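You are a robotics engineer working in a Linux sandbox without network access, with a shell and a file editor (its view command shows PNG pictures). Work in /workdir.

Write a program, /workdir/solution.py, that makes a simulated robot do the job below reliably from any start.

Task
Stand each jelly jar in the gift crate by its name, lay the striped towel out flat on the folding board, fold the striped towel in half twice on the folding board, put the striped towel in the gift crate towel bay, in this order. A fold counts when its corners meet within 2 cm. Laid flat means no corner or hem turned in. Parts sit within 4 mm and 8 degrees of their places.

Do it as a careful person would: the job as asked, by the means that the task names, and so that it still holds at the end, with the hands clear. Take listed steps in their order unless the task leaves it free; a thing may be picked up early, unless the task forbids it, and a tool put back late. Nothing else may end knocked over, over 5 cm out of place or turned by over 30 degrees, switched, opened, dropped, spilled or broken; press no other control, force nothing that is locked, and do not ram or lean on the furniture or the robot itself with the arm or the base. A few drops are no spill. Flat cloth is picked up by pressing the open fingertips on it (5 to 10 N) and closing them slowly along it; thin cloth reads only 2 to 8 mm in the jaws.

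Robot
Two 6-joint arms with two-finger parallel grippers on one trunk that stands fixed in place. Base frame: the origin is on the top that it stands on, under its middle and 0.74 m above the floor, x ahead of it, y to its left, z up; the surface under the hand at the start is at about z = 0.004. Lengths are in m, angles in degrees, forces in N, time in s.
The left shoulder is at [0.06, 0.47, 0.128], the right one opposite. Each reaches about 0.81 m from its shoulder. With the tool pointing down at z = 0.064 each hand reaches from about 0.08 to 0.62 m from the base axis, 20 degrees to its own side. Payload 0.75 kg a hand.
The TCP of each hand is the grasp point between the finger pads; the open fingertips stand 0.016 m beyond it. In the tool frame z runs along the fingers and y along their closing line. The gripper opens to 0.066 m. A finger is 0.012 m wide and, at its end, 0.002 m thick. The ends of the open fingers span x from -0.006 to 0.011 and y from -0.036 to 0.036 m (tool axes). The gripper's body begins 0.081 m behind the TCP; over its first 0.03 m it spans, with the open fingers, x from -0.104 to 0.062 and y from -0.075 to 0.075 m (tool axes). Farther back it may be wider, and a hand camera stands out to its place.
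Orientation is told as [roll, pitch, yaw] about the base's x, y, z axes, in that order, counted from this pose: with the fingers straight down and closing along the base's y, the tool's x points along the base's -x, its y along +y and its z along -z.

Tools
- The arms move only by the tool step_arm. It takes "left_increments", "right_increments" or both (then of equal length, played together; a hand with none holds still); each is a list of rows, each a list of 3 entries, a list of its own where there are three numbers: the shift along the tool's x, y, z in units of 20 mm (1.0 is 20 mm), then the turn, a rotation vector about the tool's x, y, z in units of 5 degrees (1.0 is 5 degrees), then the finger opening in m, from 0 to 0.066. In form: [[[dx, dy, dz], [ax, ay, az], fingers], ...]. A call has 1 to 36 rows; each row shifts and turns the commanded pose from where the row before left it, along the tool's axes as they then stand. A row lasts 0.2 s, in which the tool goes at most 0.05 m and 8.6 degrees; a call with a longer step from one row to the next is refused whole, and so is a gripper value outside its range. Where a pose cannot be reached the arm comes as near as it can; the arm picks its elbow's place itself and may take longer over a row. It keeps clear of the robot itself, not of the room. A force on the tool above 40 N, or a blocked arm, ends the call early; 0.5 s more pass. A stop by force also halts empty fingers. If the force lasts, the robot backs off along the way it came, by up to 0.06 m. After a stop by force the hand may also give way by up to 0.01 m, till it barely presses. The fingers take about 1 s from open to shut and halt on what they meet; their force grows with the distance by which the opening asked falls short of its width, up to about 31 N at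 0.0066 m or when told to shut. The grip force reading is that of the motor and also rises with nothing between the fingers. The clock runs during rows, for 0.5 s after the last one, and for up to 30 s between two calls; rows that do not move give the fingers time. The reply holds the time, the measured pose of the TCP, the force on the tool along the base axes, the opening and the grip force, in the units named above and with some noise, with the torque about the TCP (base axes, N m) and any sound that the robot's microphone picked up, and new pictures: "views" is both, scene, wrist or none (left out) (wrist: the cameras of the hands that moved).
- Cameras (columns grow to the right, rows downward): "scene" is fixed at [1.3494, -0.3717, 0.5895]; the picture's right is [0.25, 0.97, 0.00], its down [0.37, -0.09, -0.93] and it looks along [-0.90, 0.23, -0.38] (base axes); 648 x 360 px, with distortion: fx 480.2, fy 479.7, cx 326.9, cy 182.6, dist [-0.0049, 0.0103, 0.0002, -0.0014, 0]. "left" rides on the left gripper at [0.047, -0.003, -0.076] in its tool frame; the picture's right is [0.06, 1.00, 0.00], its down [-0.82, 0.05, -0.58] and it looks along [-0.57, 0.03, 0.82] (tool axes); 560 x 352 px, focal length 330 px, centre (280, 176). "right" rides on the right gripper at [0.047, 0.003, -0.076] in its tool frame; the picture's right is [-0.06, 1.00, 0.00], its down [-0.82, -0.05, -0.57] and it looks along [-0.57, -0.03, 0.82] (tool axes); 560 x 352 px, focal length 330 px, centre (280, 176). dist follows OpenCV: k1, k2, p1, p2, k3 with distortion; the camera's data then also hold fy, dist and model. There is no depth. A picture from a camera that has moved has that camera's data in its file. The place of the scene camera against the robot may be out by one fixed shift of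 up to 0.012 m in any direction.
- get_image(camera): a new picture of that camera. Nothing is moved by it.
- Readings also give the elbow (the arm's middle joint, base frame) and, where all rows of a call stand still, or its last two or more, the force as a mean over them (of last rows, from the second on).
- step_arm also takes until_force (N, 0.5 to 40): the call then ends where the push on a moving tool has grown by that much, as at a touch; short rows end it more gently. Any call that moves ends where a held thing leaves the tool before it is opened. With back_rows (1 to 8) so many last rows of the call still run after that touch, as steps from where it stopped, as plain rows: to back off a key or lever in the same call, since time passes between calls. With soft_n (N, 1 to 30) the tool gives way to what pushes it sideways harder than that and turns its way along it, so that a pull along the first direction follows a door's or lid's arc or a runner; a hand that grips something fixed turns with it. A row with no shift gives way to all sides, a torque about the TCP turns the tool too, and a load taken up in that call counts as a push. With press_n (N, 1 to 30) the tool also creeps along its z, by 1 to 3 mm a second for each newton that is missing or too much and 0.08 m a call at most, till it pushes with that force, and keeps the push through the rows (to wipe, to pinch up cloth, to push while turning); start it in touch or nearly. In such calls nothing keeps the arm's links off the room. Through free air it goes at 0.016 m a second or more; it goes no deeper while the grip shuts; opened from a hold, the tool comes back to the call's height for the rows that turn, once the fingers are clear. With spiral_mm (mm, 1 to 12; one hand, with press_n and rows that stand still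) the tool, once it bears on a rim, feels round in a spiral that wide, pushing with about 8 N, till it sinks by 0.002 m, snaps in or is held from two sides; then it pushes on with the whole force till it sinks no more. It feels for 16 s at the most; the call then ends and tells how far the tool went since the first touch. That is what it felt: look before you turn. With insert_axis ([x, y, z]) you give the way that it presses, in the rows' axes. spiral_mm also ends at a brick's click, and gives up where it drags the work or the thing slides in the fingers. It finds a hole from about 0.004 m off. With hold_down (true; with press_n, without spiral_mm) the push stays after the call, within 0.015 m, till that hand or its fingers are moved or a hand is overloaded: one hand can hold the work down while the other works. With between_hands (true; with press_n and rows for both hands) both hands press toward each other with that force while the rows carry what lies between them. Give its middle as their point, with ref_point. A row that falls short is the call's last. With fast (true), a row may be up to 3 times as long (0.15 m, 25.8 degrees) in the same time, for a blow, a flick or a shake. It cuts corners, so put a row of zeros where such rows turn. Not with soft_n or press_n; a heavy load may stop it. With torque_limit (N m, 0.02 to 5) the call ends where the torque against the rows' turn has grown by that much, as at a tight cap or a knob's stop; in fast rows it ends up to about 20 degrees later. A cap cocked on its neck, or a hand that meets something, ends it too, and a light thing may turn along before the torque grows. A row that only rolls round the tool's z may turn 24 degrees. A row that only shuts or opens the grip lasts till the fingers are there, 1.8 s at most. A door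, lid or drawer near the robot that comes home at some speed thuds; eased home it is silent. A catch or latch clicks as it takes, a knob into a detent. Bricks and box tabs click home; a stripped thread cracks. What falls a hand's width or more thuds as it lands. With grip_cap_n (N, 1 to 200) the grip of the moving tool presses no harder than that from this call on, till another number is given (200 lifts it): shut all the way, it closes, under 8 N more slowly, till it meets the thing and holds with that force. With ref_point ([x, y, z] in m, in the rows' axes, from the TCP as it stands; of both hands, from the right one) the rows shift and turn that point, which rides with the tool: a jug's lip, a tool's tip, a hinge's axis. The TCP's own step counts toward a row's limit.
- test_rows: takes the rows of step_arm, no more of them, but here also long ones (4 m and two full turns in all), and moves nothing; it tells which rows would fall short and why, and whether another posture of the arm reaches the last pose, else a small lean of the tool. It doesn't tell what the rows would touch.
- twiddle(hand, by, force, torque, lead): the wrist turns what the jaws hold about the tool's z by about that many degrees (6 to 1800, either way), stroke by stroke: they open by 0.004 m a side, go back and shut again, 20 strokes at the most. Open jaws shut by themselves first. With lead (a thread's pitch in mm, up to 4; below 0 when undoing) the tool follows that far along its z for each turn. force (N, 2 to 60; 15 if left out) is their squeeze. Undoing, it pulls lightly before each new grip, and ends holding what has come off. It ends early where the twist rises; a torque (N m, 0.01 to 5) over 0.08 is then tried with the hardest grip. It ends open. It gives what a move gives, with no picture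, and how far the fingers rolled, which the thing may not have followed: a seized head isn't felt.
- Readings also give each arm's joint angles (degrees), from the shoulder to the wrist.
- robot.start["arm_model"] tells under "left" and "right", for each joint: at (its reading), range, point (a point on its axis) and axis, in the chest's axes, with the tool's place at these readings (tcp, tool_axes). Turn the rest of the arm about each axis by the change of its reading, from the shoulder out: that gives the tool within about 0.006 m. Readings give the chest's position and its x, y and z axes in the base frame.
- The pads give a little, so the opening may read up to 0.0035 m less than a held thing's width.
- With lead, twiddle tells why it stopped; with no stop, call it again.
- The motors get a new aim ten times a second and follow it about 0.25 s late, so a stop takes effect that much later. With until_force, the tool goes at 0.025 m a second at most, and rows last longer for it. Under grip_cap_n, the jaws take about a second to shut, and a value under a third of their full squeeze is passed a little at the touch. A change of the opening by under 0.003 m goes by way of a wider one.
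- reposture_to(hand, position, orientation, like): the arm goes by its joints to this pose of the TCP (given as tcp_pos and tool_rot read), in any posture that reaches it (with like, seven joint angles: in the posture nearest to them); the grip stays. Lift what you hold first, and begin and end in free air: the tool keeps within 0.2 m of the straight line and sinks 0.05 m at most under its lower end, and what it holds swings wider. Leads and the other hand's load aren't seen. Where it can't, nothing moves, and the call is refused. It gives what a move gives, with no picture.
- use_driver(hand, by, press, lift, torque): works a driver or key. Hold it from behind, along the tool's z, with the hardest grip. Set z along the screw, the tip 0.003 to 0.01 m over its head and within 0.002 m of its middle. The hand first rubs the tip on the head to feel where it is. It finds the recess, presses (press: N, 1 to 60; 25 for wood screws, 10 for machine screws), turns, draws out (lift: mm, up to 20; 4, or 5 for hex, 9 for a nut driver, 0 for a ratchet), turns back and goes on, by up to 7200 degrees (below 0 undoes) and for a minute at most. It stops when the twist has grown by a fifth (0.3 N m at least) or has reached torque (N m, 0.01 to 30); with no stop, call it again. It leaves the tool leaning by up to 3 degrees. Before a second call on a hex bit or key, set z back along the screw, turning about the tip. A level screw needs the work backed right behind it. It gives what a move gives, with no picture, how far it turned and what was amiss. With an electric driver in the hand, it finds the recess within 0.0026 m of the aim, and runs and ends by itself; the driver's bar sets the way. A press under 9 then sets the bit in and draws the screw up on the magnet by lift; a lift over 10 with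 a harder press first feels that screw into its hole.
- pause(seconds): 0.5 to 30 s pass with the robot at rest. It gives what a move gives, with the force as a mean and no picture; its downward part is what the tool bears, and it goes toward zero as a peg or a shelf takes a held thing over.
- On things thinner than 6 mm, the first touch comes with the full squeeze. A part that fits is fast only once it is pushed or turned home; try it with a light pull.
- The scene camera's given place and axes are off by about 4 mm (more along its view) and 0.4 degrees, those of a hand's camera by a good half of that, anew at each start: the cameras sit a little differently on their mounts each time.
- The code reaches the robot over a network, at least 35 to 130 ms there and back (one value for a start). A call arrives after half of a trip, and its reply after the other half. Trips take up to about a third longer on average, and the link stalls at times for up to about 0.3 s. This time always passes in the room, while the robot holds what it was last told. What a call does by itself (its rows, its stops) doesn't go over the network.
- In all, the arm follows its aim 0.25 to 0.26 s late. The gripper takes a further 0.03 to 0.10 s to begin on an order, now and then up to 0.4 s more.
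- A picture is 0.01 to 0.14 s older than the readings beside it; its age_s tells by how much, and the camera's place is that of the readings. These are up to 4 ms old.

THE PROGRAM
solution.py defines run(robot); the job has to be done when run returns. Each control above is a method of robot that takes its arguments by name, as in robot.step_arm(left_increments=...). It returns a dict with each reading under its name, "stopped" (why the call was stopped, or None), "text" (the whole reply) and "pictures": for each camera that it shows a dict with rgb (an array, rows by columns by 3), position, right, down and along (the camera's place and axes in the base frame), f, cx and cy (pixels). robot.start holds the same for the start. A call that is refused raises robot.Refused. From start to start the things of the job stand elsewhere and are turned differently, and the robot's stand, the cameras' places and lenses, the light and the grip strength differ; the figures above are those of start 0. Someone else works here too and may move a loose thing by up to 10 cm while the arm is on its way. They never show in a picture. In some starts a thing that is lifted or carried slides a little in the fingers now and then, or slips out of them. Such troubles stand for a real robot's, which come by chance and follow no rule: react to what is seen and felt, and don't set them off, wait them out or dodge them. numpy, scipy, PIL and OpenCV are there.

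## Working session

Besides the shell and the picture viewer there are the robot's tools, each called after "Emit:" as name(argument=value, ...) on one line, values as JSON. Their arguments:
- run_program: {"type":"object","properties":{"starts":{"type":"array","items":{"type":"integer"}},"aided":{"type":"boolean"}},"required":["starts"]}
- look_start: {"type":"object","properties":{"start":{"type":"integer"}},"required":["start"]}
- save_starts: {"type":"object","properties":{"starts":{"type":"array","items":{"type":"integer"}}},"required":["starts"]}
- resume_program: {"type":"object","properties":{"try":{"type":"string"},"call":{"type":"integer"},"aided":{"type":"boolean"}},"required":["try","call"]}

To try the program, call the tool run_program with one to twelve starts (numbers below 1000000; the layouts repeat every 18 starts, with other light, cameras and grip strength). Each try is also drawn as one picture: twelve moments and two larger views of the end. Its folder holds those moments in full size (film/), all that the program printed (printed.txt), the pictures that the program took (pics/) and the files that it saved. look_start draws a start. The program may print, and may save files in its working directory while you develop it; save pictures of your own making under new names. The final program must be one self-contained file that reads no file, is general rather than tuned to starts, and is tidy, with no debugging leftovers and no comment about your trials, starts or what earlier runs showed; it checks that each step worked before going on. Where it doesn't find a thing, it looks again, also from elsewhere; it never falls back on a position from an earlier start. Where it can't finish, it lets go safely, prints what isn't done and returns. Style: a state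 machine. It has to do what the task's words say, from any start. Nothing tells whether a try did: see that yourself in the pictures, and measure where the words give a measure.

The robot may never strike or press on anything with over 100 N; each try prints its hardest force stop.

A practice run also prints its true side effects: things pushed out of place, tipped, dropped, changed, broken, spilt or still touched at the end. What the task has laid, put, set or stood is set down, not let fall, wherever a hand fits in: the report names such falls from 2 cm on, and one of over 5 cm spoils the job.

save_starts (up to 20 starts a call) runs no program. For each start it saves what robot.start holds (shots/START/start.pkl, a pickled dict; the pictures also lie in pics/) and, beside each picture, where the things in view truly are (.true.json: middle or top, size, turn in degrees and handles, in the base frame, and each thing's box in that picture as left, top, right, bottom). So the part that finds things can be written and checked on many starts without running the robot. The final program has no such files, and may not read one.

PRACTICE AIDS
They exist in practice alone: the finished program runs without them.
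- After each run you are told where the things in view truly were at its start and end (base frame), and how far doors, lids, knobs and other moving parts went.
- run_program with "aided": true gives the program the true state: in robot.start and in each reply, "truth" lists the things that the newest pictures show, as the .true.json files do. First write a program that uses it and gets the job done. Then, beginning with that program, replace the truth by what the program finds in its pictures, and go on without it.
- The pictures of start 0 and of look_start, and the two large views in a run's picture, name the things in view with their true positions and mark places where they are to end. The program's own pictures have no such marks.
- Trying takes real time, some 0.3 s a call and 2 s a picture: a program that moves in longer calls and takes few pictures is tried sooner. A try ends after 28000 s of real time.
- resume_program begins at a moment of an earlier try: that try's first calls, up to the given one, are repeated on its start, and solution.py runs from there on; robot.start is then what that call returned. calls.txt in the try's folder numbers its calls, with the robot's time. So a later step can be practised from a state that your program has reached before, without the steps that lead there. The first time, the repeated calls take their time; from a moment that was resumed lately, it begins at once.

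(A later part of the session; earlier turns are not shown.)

```bash
cd /workdir/dev; wc -l parts/*; cat parts/70_fold.py
```

```text
   23 parts/00_head.py
  161 parts/10_geometry.py
  260 parts/20_arm.py
   94 parts/30_board.py
  121 parts/33_crate.py
  246 parts/36_jars.py
  129 parts/40_outline.py
  187 parts/50_cloth.py
  225 parts/60_spread.py
  258 parts/70_fold.py
  145 parts/80_job.py
 1849 total
# ---------------------------------------------------------------- folding the towel and putting it away

class Hem(namedtuple("Hem", "corner way side inset yaw lean aside", defaults=(0.0,))):
    """A place on a hem, `inset` along `side` from a corner, and how a hand stands there.

    `way` leads from the hem into the cloth. The hand leans that way by `lean`, and along the hem by `aside`.
    """

    def place(self, inward, z):
        return at_height(self.corner + self.inset * self.side + inward * self.way, z)

    def axes(self, share=1.0):
        x, y = share * self.lean * self.way
        return spin([y, -x, 0]) @ tool_axes(self.yaw, self.aside)

    def goal(self, inward, z, opening=OPEN):
        """The goal that puts the outer fingertip so far inward of the hem."""
        axes = self.axes()
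        to_middle = opening / 2 * axes[:, 1] * np.sign(axes[:2, 1] @ self.way)
        return Goal(self.place(inward, z) + to_middle, axes, opening)

    def seen_in(self, view):
        """The hem with its corner where a close view shows it. None if the view does not show it."""
        outline = Outline([view], self.corner, 0.13)
        outward, sideways = outline.edge(self.corner, self.way, self.side), outline.edge(self.corner, self.side, self.way)
        dbg('HEM', view.arm.name, self.corner, outward, sideways)  # DBG
        if outward is None:
            return None
        return self._replace(corner=self.corner + outward * self.way + (sideways or 0.0) * self.side)


class Folder:
    """Folds the towel hem to hem, and carries it to the bay by its hems."""

    RUN_UP, FORCE = 0.012, 7
    NEAR_HEM = 0.218
    WATERFALL = (([(0.22, 0.14), (0.19, 0.28), (0.145, 0.28), (0.145, 0.25)], 0.2),
                 ([(0.2, 0.215), (0.28, 0.15), (0.365, 0.075)], 0.12))
    MARGIN = 0.013
    BACK = ((0.06, 0.07, -12, 0.06), (0.035, 0.045, 0, 0.03), (0.002, 0.028, 0, None), (0.014, 0.011, 0, None))
    STROKE = (4, 0.064)
    STYLES = "PPP"  # DBG
    OVERHANGS = {'A': (0.04, 0.04), 'B': (0.04, 0.04), 'P': (0.03, 0.028)}  # DBG

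    def __init__(self, cloth):
        self.cloth, self.rig, self.board = cloth, cloth.rig, cloth.board

    @staticmethod
    def in_reach(arm, hem, *spots):
        """The hem with the least lean along it that lets the hand reach these (inward, z, opening) spots."""
        for aside in sorted(np.arange(-36, 37, 2.0), key=abs):
            if all(arm.reaches(hem._replace(aside=aside).goal(*spot)) for spot in spots):
                return hem._replace(aside=aside)
        raise Trouble(f"the {arm.name} hand does not reach the hem at {hem.corner.round(2)}")

    def make_room(self, box, end):
        """Slide the folded towel along if a fingertip has no room on the board beyond this end. Tells whether it did."""
        right = self.rig.right
        lacking = (end * self.board.local(box.corners)[:, 1]).max() + self.RUN_UP + 0.005 - BOARD_HALF[1]
        if lacking > 0:
            spot = box.frame.place([0, -end * box.size[1] / 4])
            self.cloth.drag({right: spot}, {right: spot - end * (lacking + 0.012) * box.along})
        return lacking > 0

    def take(self, hems, step):
        """Pinch hems with all their layers. Returns them as they were seen from close by, or None.

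        The outer fingertip is pressed on the board and pushes the hem up into an arch, on which the fingers close.
        """
        rig, style = self.rig, self.STYLES[step]
        lean, outer, opening, end = {'A': ((2, 3, 5)[step], -0.009, 0.062, 0.036), 'B': (0, 0.006, 0.047, 0.036),
                                     'P': ((22, 25, 20)[step], -0.012, OPEN, 0.028)}[style]
        dbg('STYLE', step, style); rig.robot.log.append(dict(style=style, step=step))  # DBG
        hems = {arm: self.in_reach(arm, hem._replace(lean=lean), (outer, 0.03, opening), (end, BOARD_TOP, SHUT)) for arm, hem in hems.items()}
        rig.move({arm: [hem.goal(outer, 0.045, opening)] for arm, hem in hems.items()}, rest=1)
        hems = {arm: hem.seen_in(rig.look(arm)) for arm, hem in hems.items()}
        if not all(hems.values()):
            return None
        rig.close_in({arm: [hem.goal(outer, BOARD_TOP + z, opening) for z in (0.025, 0.013, 0.005)]
                      for arm, hem in hems.items()}, 0.15)
        floor = lambda arm: arm.pose.at[2] - arm.width / 2 * abs(arm.pose.axes[2, 1])
        if style == 'P':
            rig.move({arm: [Goal()] for arm in hems}, least_rows=4, press_n=5)
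            note(self, 'TOUCH', hems)  # DBG
            for inward, opening, rest in ((0.02, OPEN, 0), (end, SHUT, 2)):
                rig.move({arm: [hem.goal(inward, floor(arm), opening)] for arm, hem in hems.items()},
                         speed=0.025, least_rows=7, rest=rest, press_n=5)
        else:
            self.cloth.press(list(hems), self.FORCE)
            note(self, 'TOUCH', hems)  # DBG
            shift = end - outer - opening / 2
            if rig.move({arm: [Goal(arm.goal.at + at_height(shift * hem.way, 0), None, SHUT)] for arm, hem in hems.items()},
                        least_rows=8, rest=2, press_n=self.FORCE):
                rig.move({arm: [Goal(opening=SHUT)] for arm in hems}, rest=3)
        note(self, 'SHUT', hems)  # DBG
        rig.move({arm: [Goal(arm.pose.at + 0.02 * UP, hem.axes(), SHUT)] for arm, hem in hems.items()}, speed=0.06)
        if all(map(self.cloth.holds, hems)):
            return hems
        self.let_go(hems)
        return None

    def let_go(self, hems, outward=0.02):
        """Open the hands away from the cloth, and lift them."""
        self.rig.move({arm: [Goal(arm.goal.at - at_height(outward * hem.way, 0), None, 0.05)] for arm, hem in hems.items()},
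                      least_rows=6, rest=1)
        self.cloth.lift_off(hems)

    def fold(self, hems, ends, step, pull):
        """Turn each hand's hem over onto the one at its other end. Tells whether the hands held all the way.

        The towel is first drawn taut by `pull`. What stands beyond the pinch, the `overhang`, unrolls when let go.
        """
        rig, cloth = self.rig, self.cloth
        hems, overhang = self.take(hems, step), self.OVERHANGS[self.STYLES[step]][step]
        if not hems:
            return False
        rig.move({arm: [Goal(arm.goal.at - at_height(pull * hem.way, 0))] for arm, hem in hems.items()}, speed=0.06, rest=1)
        note(self, 'PULLED', hems, True)  # DBG
        starts = {arm: at_height(arm.pose.at, 0.016) for arm in hems}
        ends = {arm: end._replace(corner=end.corner + (pull + 0.01) * end.way, aside=hems[arm].aside) for arm, end in ends.items()}

        def arc(arm, angle):
            way = ends[arm].place(overhang, 0.022) - starts[arm]
            cosine, sine = toward(angle)
            lean = np.interp(angle, [0, 120], [-hems[arm].lean, ends[arm].lean])
            return Goal(starts[arm] + (1 - cosine) / 2 * way + 0.4 * sine * length(way) * UP, ends[arm]._replace(lean=lean).axes())

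        for angles in ((50, 90, 120, 150), (180,)):
            rig.move({arm: [arc(arm, angle) for angle in angles] for arm in hems}, speed=0.09, rest=1)
            if not all(map(cloth.holds, hems)):
                cloth.put_down(list(hems))
                return False
            ends = {arm: end.seen_in(rig.look(arm)) or end for arm, end in ends.items()}
            note(self, 'ARC%d' % angles[-1], ends)  # DBG
        rig.close_in({arm: [arc(arm, 180)] for arm in hems})
        rig.settle(list(hems), 0.002, 2)
        note(self, 'DOWN', ends, True)  # DBG
        # The trailing finger sweeps the overhang out, as one turns a page.
        rig.move({arm: [Goal(end.place(overhang - 0.004, 0.022), None, 0.018)] for arm, end in ends.items()}, rest=2)
        for gone, z, share, speed in ((0.024, 0.042, 1, 0.04), (0.049, 0.042, 0.5, 0.06), (0.049, 0.085, 0, 0.1)):
            rig.move({arm: [Goal(end.place(overhang - gone, z), end.axes(share))] for arm, end in ends.items()}, speed)
        return True

    def lower_corner(self, arm, expected, within):
        """The corner of the lower layer as the hand above it sees it, or None."""
        points = Outline([self.rig.look(arm)], expected, 0.1).points
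        corner = points[(points @ [-1, arm.side]).argmax()] if len(points) > 200 else None
        dbg('LOWER', arm.name, mm(expected), corner)  # DBG
        return corner if corner is not None and length(corner - expected) < within else None

    def bring_back(self, corners):
        """Take the held hem to the lower one, whose corners are about here. Returns the way across it, or None."""
        rig, seen = self.rig, set()
        for short, z, pitch, within in self.BACK:
            along = unit(corners[rig.left] - corners[rig.right])
            across = toward(heading(along) - 90)
            spots = {arm: at_height(at - arm.side * self.MARGIN * along + short * across, z) for arm, at in corners.items()}
            yaws = {arm: heading(-arm.side * along) for arm in rig.arms}
            rig.close_in({arm: [not pitch and arm.level(at, yaws[arm], 35) or arm.upright(at, yaws[arm], pitch)]
                          for arm, at in spots.items()}, 0.1)
            rig.settle(rig.arms, 0.003 if within else 0.002, 1)
            note(self, 'BACK', {}, not within)  # DBG
            for arm in rig.arms if within else ():
                found = self.lower_corner(arm, corners[arm], within if arm in seen else 0.06)
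                if found is not None:
                    if rig.other(arm) not in seen:
                        corners[rig.other(arm)] = corners[rig.other(arm)] + found - corners[arm]
                    corners[arm] = found
                    seen.add(arm)
        return across if seen else None

    def stroke_out(self, across):
        """Open the pleats: the inner fingers pin both layers down while the outer ones stroke the hem out."""
        rig, (force, opening) = self.rig, self.STROKE
        options = dict(press_n=force) if force else {}
        if force:
            rig.move({arm: [Goal()] for arm in rig.arms}, least_rows=4, **options)
        rig.move({arm: [Goal(arm.goal.at + at_height(opening / 2 * across, 0), None, opening)] for arm in rig.arms},
                 least_rows=9, rest=2, **options)
        rig.look(rig.left); rig.look(rig.right); note(self, 'STROKED', {})  # DBG
        self.cloth.lift_off(rig.arms)

    def fold_lengthwise(self, box):
        """Hang the towel from its near hem, lay out the lower half, and bring the hem back onto the other one.

        Each hand holds a pleat at its corner. Tells whether they held all the way.
        """
        rig, cloth = self.rig, self.cloth
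        left, right = rig.arms
        grip = lambda tip: corner_grip(tip, box.across, self.MARGIN)
        if not cloth.take({left: (box.tips[3], grip), right: (box.tips[0], grip)}):
            return False
        note(self, 'PINCHED', {}, True)  # DBG
        span = length(left.goal.at[:2] - right.goal.at[:2])
        ys = {arm: self.board.centre[1] + 0.012 + arm.side * span / 2 for arm in rig.arms}
        for path, speed in self.WATERFALL:
            if not cloth.carry({arm: [(x, y, z, -90 * arm.side) for x, z in path] for arm, y in ys.items()}, speed):
                cloth.put_down(rig.arms)
                return False
            rig.settle(rig.arms, 0.004, 1)
            note(self, 'FALL', {}, True)  # DBG
        cloth.carry({arm: [(0.32, y, 0.1, -90 * arm.side)] for arm, y in ys.items()}, 0.12)
        across = self.bring_back({arm: np.array([self.NEAR_HEM, y + arm.side * self.MARGIN]) for arm, y in ys.items()})
        rig.look(left); rig.look(right)  # DBG
        if across is None or not all(map(cloth.holds, rig.arms)):
            cloth.put_down(rig.arms)
            return False
        self.stroke_out(across)
        return True

    def fold_across(self, box):
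        """The right end of the strip onto the left one, with the right hand."""
        near_right, _, _, near_left = box.corners
        hem = Hem(near_right, box.along, box.across, 0.05, heading(box.across), 0)
        pull = np.clip(near_left[1] - min(self.board.centre[1] + 0.175, 0.07), 0.015 * (self.STYLES[1] == 'P'), 0.05)
        lean = np.interp(near_left[1] - pull, [0.07, 0.11], [15, 0])        # as far as the arm reaches
        end = hem._replace(corner=near_left, way=-box.along, lean=lean)
        return self.fold({self.rig.right: hem}, {self.rig.right: end}, 1, pull)

    def lift(self, box):
        """Lift the folded towel by its hems with the left hand. Returns the hold, or None."""
        left = self.rig.left
        hems = self.take({left: Hem(box.corners[3], -box.along, box.across, 0.052, heading(box.across), 0)}, 2)
        if not hems:
            return None
        hem = hems[left]
        self.rig.go(left, *(left.upright(hem.place(inward, z), hem.yaw) for inward, z in ((0.04, 0.07), (0.07, 0.15), (0.06, 0.22))),
                    speed=0.1)
        note(self, 'LIFTED', hems, True)  # DBG
        return hem

    def stow(self, held, crate):
        """Lay the hanging towel in the bay, the same side up. Tells whether the hand held all the way."""
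        rig, left = self.rig, self.rig.left
        way, side = toward(crate.yaw + 180), toward(crate.yaw - 90)
        hem = Hem(crate.place(BAY + TOWEL[::-1] / 4), way, side, held.inset, crate.yaw - 90, 0)
        overhang = 0.014 if self.STYLES[2] == 'P' else 0.03
        for path, speed in (([(0.125, 0.22), (0.125, 0.17)], 0.15),
                            ([(0.11, 0.14), (0.08, 0.108), (0.03, 0.05), (0.008, 0.028), (0.0, 0.019)], 0.08)):
            if not self.cloth.holds(left):
                return False
            rig.go(left, *(Goal(hem.place(overhang + behind, z), hem.axes()) for behind, z in path), speed=speed)
            rig.settle([left], 0.003, 1)
        note(self, 'IN', {left: hem}, True)  # DBG
        laid = self.cloth.holds(left)
        rig.go(left, hem.goal(-0.016, 0.019, 0.05), least_rows=6, rest=1)
        self.cloth.lift_off([left])
        return laid

    def take_out(self, outline, crate):
        """Lift the towel out of the crate and put it on the board. Tells whether the hand held."""
        cloth, left = self.cloth, self.rig.left
        spot = outline.points[length(outline.points - crate.place(BAY)).argmin()]
        held = cloth.pinch({left: Grip(spot, toward(-90))})
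        x, y = self.board.place([-0.03, 0.1])
        held = held and cloth.carry({left: [(*spot, 0.3, -90), (x, y - 0.06, 0.27, -90), (x, y, 0.1, -90)]}, 0.15)
        cloth.put_down([left])
        return held
```

```bash
cd /workdir/dev; cat parts/50_cloth.py; cat parts/80_job.py
```

```text
# ---------------------------------------------------------------- handling cloth

TOWEL = np.array([0.254, 0.354])        # across and along the stripes
CLOTH_TOP = BOARD_TOP + 0.002

# A pinch: its place, the way its ridge runs into the cloth, the shift of the hand while it closes, the
# opening that it starts from, and places that the hand has to reach afterwards without leaning farther.
Grip = namedtuple("Grip", "at inward shift opening route", defaults=(np.zeros(2), 0.052, ()))


def tip_grip(tip):
    """A pinch across a tip of any shape."""
    return Grip(tip.at + (0.038 if tip.flaw < 35 else 0.028) * tip.inward, tip.inward)


def corner_grip(tip, along, margin=0.013):
    """A pinch that gathers the start of the corner's edge `along`, and leaves the rest of it where it lies."""
    across = unit(tip.inward - (tip.inward @ along) * along)
    return Grip(tip.at + 0.034 * along + margin * across, across, 0.024 * along)


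class Cloth:
    """Looking at the towel, pinching it, carrying it and letting it go."""

    PINCH_FORCE, DRAG_FORCE = 7, 4
    MOST_LEAN = 22
    GATHERED = 0.06         # of an edge, by a corner grip

    def __init__(self, rig, board):
        self.rig, self.board = rig, board
        self.facing = {}        # hand -> its yaw less the heading from its pinch into the cloth
        self.shifts = {}        # hand -> its shift while it closed, in tool axes

    def view(self, target, arm, distance, yaws, least_lean=-35):
        pose = arm.vantage(at_height(target, CLOTH_TOP), distance, arm.by_least_turn(yaws), least_lean)
        self.rig.travel(arm, pose, OPEN)
        return self.rig.look(arm)

    def overview(self, target, arm=None, distance=0.47, yaws=(90, -90), least_lean=-35):
        """The towel's outline from high above a point, with the longer side of the view along y."""
        return Outline([self.view(target, arm or self.rig.right, distance, yaws, least_lean)], target)

    def find(self, likely):
        """The towel's whole outline, looked for where it is likely to lie and then all over its side of the table."""
        right = self.rig.right
        self.rig.make_way(right)
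        for target in (likely, *self.board.place([[0, 0], [0.05, -0.3], [-0.05, 0.15], [0.05, -0.45], [-0.12, -0.2]])):
            views = []
            for _ in range(3):
                beside = self.board.local(target)[1] < -0.17
                views.append(self.view(target, right, *((0.36, (0, 45, -45, 90)) if beside else (0.47, (90, -90)))))
                outline = Outline(views, target)
                if outline.area < 0.004:
                    break
                points, true_edge = outline.border()
                if true_edge.all():
                    return outline
                middle = (points.min(axis=0) + points.max(axis=0)) / 2
                target = middle + 0.05 * unit(points[~true_edge][np.sum(~true_edge) // 2] - middle)
            else:
                return outline
        raise Trouble("the towel is nowhere to be seen")

    def pinch_pose(self, arm, grip):
        """The pose for a pinch whose ridge runs into the cloth, or as nearly so as the arm reaches."""
        at = at_height(grip.at, BOARD_TOP)
        for askew in (0, 10, -10, 20, -20, 30, -30):
            yaw = min(heading(grip.inward) + askew + np.array([0, 180]), key=lambda yaw: abs(arm.roll(at, yaw)))
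            most = self.MOST_LEAN if abs(askew) > 10 or len(grip.route) else 14
            poses = [arm.level(point, yaw, most) for point in (at, at + at_height(grip.shift, 0), *grip.route)]
            if all(poses):
                return Pose(at, min(poses, key=lambda pose: -pose.axes[2, 2]).axes)
        return None

    def close_look(self, arm, tip, grip):
        """The same tip as the hand's camera sees it from close above. None if it is no longer there."""
        pose = self.pinch_pose(arm, grip)
        if pose is None:
            return None
        yaw, _ = yaw_and_lean(pose.axes)
        at = at_height((tip.at + grip.at) / 2 - 0.035 * toward(yaw), CLOTH_TOP) - 0.11 * pose.axes[:, 2]
        self.rig.travel(arm, arm.level(at, yaw, 40) or arm.upright(at, yaw), OPEN)
        outline = Outline([self.rig.look(arm)], tip.at, 0.1)
        same = [other for other in outline.tips() if length(other.at - tip.at) < 0.025 and other.inward @ tip.inward > 0.5]
        if same:
            return min(same, key=lambda other: length(other.at - tip.at))
        still_there = outline.area and length(outline.border()[0] - tip.at).min() < 0.015
        return tip if still_there else None

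    def press(self, arms, force):
        """Press the open fingertips down, and tilt each hand little by little until both of them bear."""
        self.rig.move({arm: [Goal()] for arm in arms}, least_rows=5, press_n=force)
        ways = {}
        for _ in range(7):
            bearing = [arm for arm in arms if arm in ways or arm.force[2] > 6]
            for arm in bearing:
                way = np.sign(arm.twist) if abs(arm.twist) > 0.12 else 0
                ways[arm] = way if ways.get(arm, way) == way else 0
            if len(bearing) == len(arms) and not any(ways.values()):
                return
            self.rig.move({arm: [Goal(None, arm.goal.axes @ turn(0, 0.7 * ways.get(arm, 0)))] for arm in arms},
                          rest=2, press_n=force)

    def come_down(self, poses, opening, heights=(0.028, 0.016, 0.007)):
        """Bring free hands from above to the last of these heights over their poses."""
        self.rig.move({arm: [Goal(*arm.upright(at_height(at, 0.07), yaw_and_lean(axes)[0]), opening)]
                       for arm, (at, axes) in poses.items()})
        self.rig.close_in({arm: [Goal(at + height * UP, axes) for height in heights] for arm, (at, axes) in poses.items()}, 0.15)

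    def lift_off(self, arms):
        self.rig.move({arm: [arm.upright(arm.goal.at + 0.06 * UP, yaw_and_lean(arm.goal.axes)[0])] for arm in arms},
                      speed=0.12)

    def drag(self, spots, targets):
        """Slide the cloth over the board with the shut fingertips pressed lightly on it."""
        poses = {}
        for arm, spot in spots.items():
            ends = [arm.level(at_height(end, BOARD_TOP), arm.bearing(spot), 50) for end in (spot, targets[arm])]
            if not all(ends):
                return False
            poses[arm] = Pose(ends[0].at, min(ends, key=lambda pose: -pose.axes[2, 2]).axes)
        self.come_down(poses, 0.008)
        self.rig.move({arm: [Goal()] for arm in spots}, least_rows=4, press_n=self.DRAG_FORCE)
        self.rig.move({arm: [Goal(at_height(targets[arm], arm.goal.at[2]))] for arm in spots}, speed=0.05,
                      press_n=self.DRAG_FORCE)
        dbg('DRAGGED', *(arm.pose.at - at_height(targets[arm], 0) for arm in spots))  # DBG
        self.lift_off(spots)
        return True

    def pinch(self, grips, force=PINCH_FORCE):
        """Press the open fingertips on the cloth and close them along it. Tells whether all hands hold."""
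        rig, arms = self.rig, list(grips)
        poses = {arm: self.pinch_pose(arm, grip) for arm, grip in grips.items()}
        if not all(poses.values()):
            return False
        self.come_down(poses, grips[arms[0]].opening)
        self.press(arms, force)
        dbg('PRESSED', *map(st, arms), *((arm.pose.at - poses[arm].at)[:2] for arm in arms))  # DBG
        closing = {arm: [Goal(arm.goal.at + at_height(grips[arm].shift, 0), None, SHUT)] for arm in arms}
        if rig.move(closing, least_rows=8, rest=2, press_n=force):
            rig.move({arm: [Goal(opening=SHUT)] for arm in arms}, rest=3)
        for arm in arms:
            self.facing[arm] = yaw_and_lean(poses[arm].axes)[0] - heading(grips[arm].inward)
            self.shifts[arm] = at_height(grips[arm].shift, 0) @ poses[arm].axes
        rig.move({arm: [Goal(arm.pose.at + 0.025 * UP, poses[arm].axes)] for arm in arms}, speed=0.08)
        return all(map(self.holds, arms))

    @staticmethod
    def holds(arm):
        return arm.opening == SHUT and arm.width > 0.0006

    def held(self, arm, at, inward):
        """The pose in which a hand's pinch is at this place with its cloth leading off toward `inward`."""
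        roll = np.clip(arm.roll(at, inward + self.facing[arm]), -160, 160)
        return (at[2] < 0.03 and arm.level(at, arm.bearing(at) + roll, 35)) or arm.upright(at, arm.bearing(at) + roll)

    def carry(self, ways, speed=0.2):
        """Take each hand's pinch along its (x, y, z, inward) points. Tells whether all hands still hold."""
        self.rig.move({arm: [self.held(arm, point[:3], point[3]) for point in way] for arm, way in ways.items()}, speed)
        return all(map(self.holds, ways))

    def release(self, arms):
        """Open and lift off, undoing the pinches so that the outer fingers draw the gathered cloth out."""
        shifts = {arm: at_height(arm.goal.axes @ self.shifts.pop(arm, np.zeros(3)), 0) for arm in arms}
        self.rig.move({arm: [Goal(arm.goal.at - shifts[arm], None, 0.05)] for arm in arms}, least_rows=5, rest=2)
        self.lift_off(arms)

    def put_down(self, arms):
        """Lower whatever the hands still hold onto the board and let go."""
        arms = [arm for arm in arms if arm.opening == SHUT]
        for arm in arms:
            if self.holds(arm):
                at = at_height(arm.goal.at, 0.02)
                at[0] = np.clip(at[0], *(self.board.centre[0] + np.array([-0.1, 0.08])))
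                self.rig.go(arm, arm.upright(at, yaw_and_lean(arm.goal.axes)[0]), speed=0.15)
        if arms:
            self.release(arms)

    def take(self, wanted):
        """Look closely at each hand's (tip, way to grip it) and pinch it. Returns the tips, or None."""
        tips = {arm: self.close_look(arm, tip, grip(tip)) for arm, (tip, grip) in wanted.items()}
        if not all(tips.values()):
            return None
        if self.pinch({arm: wanted[arm][1](tip) for arm, tip in tips.items()}):
            return tips
        self.put_down(list(tips))
        return None
# ---------------------------------------------------------------- the job

class Job:
    """The state machine. Each state does one thing, checks what came of it and names the next state."""

    # How often each state may be entered, and what is still not done in it.
    STEPS = ("stand the jars in the crate", "lay the towel flat", "fold the towel twice", "put the towel in the bay")
    STATES = {"survey": (3, 0), "jars": (24, 0), "spread": (80, 1), "fold_lengthwise": (12, 2),
              "check_strip": (30, 2), "fold_across": (18, 2), "check_pack": (24, 2), "stow": (14, 3), "take_out": (8, 1), "check": (4, 3)}

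    def __init__(self, robot):
        self.rig = Rig(robot)
        self.board = self.jar_work = self.cloth = self.spreader = self.folder = None
        self.likely = None      # where to look for the towel first
        self.box = None         # the rectangle round the towel, flat or folded

    def survey(self):
        """Find the board, and calibrate both arms on it."""
        rig = self.rig
        for arm in rig.arms:
            rig.park(arm)
        views = [rig.look()]
        board = find_board(views[0]) or find_board(rig.look(rig.right))
        if board is None:
            raise Trouble("the folding board is not seen")
        plans = {rig.left: [(-105, 0, 0.35, 0.1), (-75, 15, 0.35, 0), (-60, 0, 0.42, 0.1)],
                 rig.right: [(-15, -25, 0.35, 0), (90, 15, 0.35, -0.05), (150, -35, 0.35, -0.05)]}
        for arm, plan in plans.items():
            rig.make_way(arm)
            for yaw, lean, distance, aside in plan:
                rig.travel(arm, arm.viewpoint(at_height(board.place([0, aside]), BOARD_TOP), yaw, lean, distance))
                views.append(rig.look(arm))
            arm.fingers = finger_mask(views[-len(plan):])
        self.board, agreeing = calibrate(rig, views, board)
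        dbg('board', self.board, agreeing)  # DBG
        if np.median(agreeing) < 40:
            raise Trouble("the board's edges are not seen clearly")
        self.jar_work, self.cloth = Jars(rig, self.board), Cloth(rig, self.board)
        self.spreader, self.folder = Spreader(self.cloth), Folder(self.cloth)
        self.likely = self.board.place([0.05, -0.29])
        return "jars"

    def jars(self):
        """Stand one more jar in the crate."""
        work = self.jar_work
        if work.crate is None:
            work.survey_crate()
        if work.to_do:
            work.search()
            work.move_one()
        return "jars" if work.to_do else "spread"

    def spread(self):
        """Handle the towel once, unless it is seen to lie flat on the board."""
        outline = self.cloth.find(self.likely)
        self.likely = self.board.centre
        self.box = self.spreader.handle(outline)
        return "fold_lengthwise" if self.box else "spread"

    def measure(self, outline, size):
        """Keep the folded towel's rectangle. Tells whether it has this size, with no layer standing out."""
        self.box = Rectangle(outline) if outline.area > 0.012 else None
        dbg('RESULT', size, pairs(self.rig), self.box and ('| size', self.box.size, 'gaps', self.box.gaps.round(3), 'dent %.3f' % self.box.dents.max(), self.box.frame))  # DBG
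        return bool(self.box) and (abs(self.box.size - size) < self.TOLERANCE).all()

    TOLERANCE = 0.022

    def fold_lengthwise(self):
        self.likely = self.box.frame.centre
        return "check_strip" if self.folder.fold_lengthwise(self.box) else "spread"

    def check_strip(self):
        self.rig.make_way(self.rig.right)
        outline = self.cloth.overview(self.board.place([-0.06, 0.005]), distance=0.42)
        return "fold_across" if self.measure(outline, TOWEL / [2, 1]) else "spread"

    def fold_across(self):
        if self.folder.make_room(self.box, -1) or not self.folder.fold_across(self.box):
            return "check_strip"
        self.likely = self.rig.right.goal.at[:2] + [0.01, -0.11]
        return "check_pack"

    def check_pack(self):
        self.rig.make_way(self.rig.right)
        outline = self.cloth.overview(self.likely, distance=0.28)
        return "stow" if self.measure(outline, TOWEL / 2) else "spread"

    def stow(self):
        self.likely = self.box.frame.centre
        if self.folder.make_room(self.box, 1):
            return "check_pack"
        self.rig.make_way(self.rig.left)
        held = self.folder.lift(self.box)
        if not held:
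            return "check_pack"
        return "check" if self.folder.stow(held, self.jar_work.crate) else "take_out"

    def in_bay(self):
        return self.cloth.overview(self.jar_work.crate.place(BAY), self.rig.left, 0.3, (0,))

    def take_out(self):
        """Bring a towel that does not lie well in the bay back to the board."""
        outline, crate = self.in_bay(), self.jar_work.crate
        if (abs(crate.local(outline.points)) < CRATE_HALF).all(axis=1).sum() < 300:
            return "spread"
        self.folder.take_out(outline, crate)
        return "take_out"

    def check(self):
        """See that the towel lies folded in its bay and that all jars still stand."""
        if not self.measure(self.in_bay(), TOWEL / 2):
            return "take_out"
        self.jar_work.survey_crate()
        return "jars" if self.jar_work.to_do else "done"

    def free_hands(self):
        """Set down whatever is held, and take the hands out of the way."""
        for arm in self.rig.arms:
            if self.jar_work and self.jar_work.holds(arm):
                self.jar_work.set_down(arm)
        if self.cloth:
            self.cloth.put_down(self.rig.arms)
        for arm in sorted(self.rig.arms, key=lambda arm: -arm.side * arm.goal.at[1]):
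            self.rig.go(arm, Goal(at_height(arm.goal.at, max(arm.goal.at[2], 0.12))))
            self.rig.park(arm)


def run(robot):
    job, state, entered = Job(robot), "survey", Counter()
    while state != "done":
        most, step = job.STATES[state]
        entered[state] += 1
        if entered[state] > most:
            print("Giving up. Not done:", "; ".join(job.STEPS[step:]))
            break
        try:
            dbg('STATE', state, robot.t)  # DBG
            if job.stop(state): break  # DBG
            state = getattr(job, state)()
        except (Trouble, robot.Refused) as trouble:
            print(f"Trouble in {state}: {trouble}")
            dbg(_tb.format_exc())  # DBG
            job.free_hands()
            state = state if state in ("survey", "jars", "take_out") else "take_out" if step == 3 else "spread"
    job.free_hands()
```

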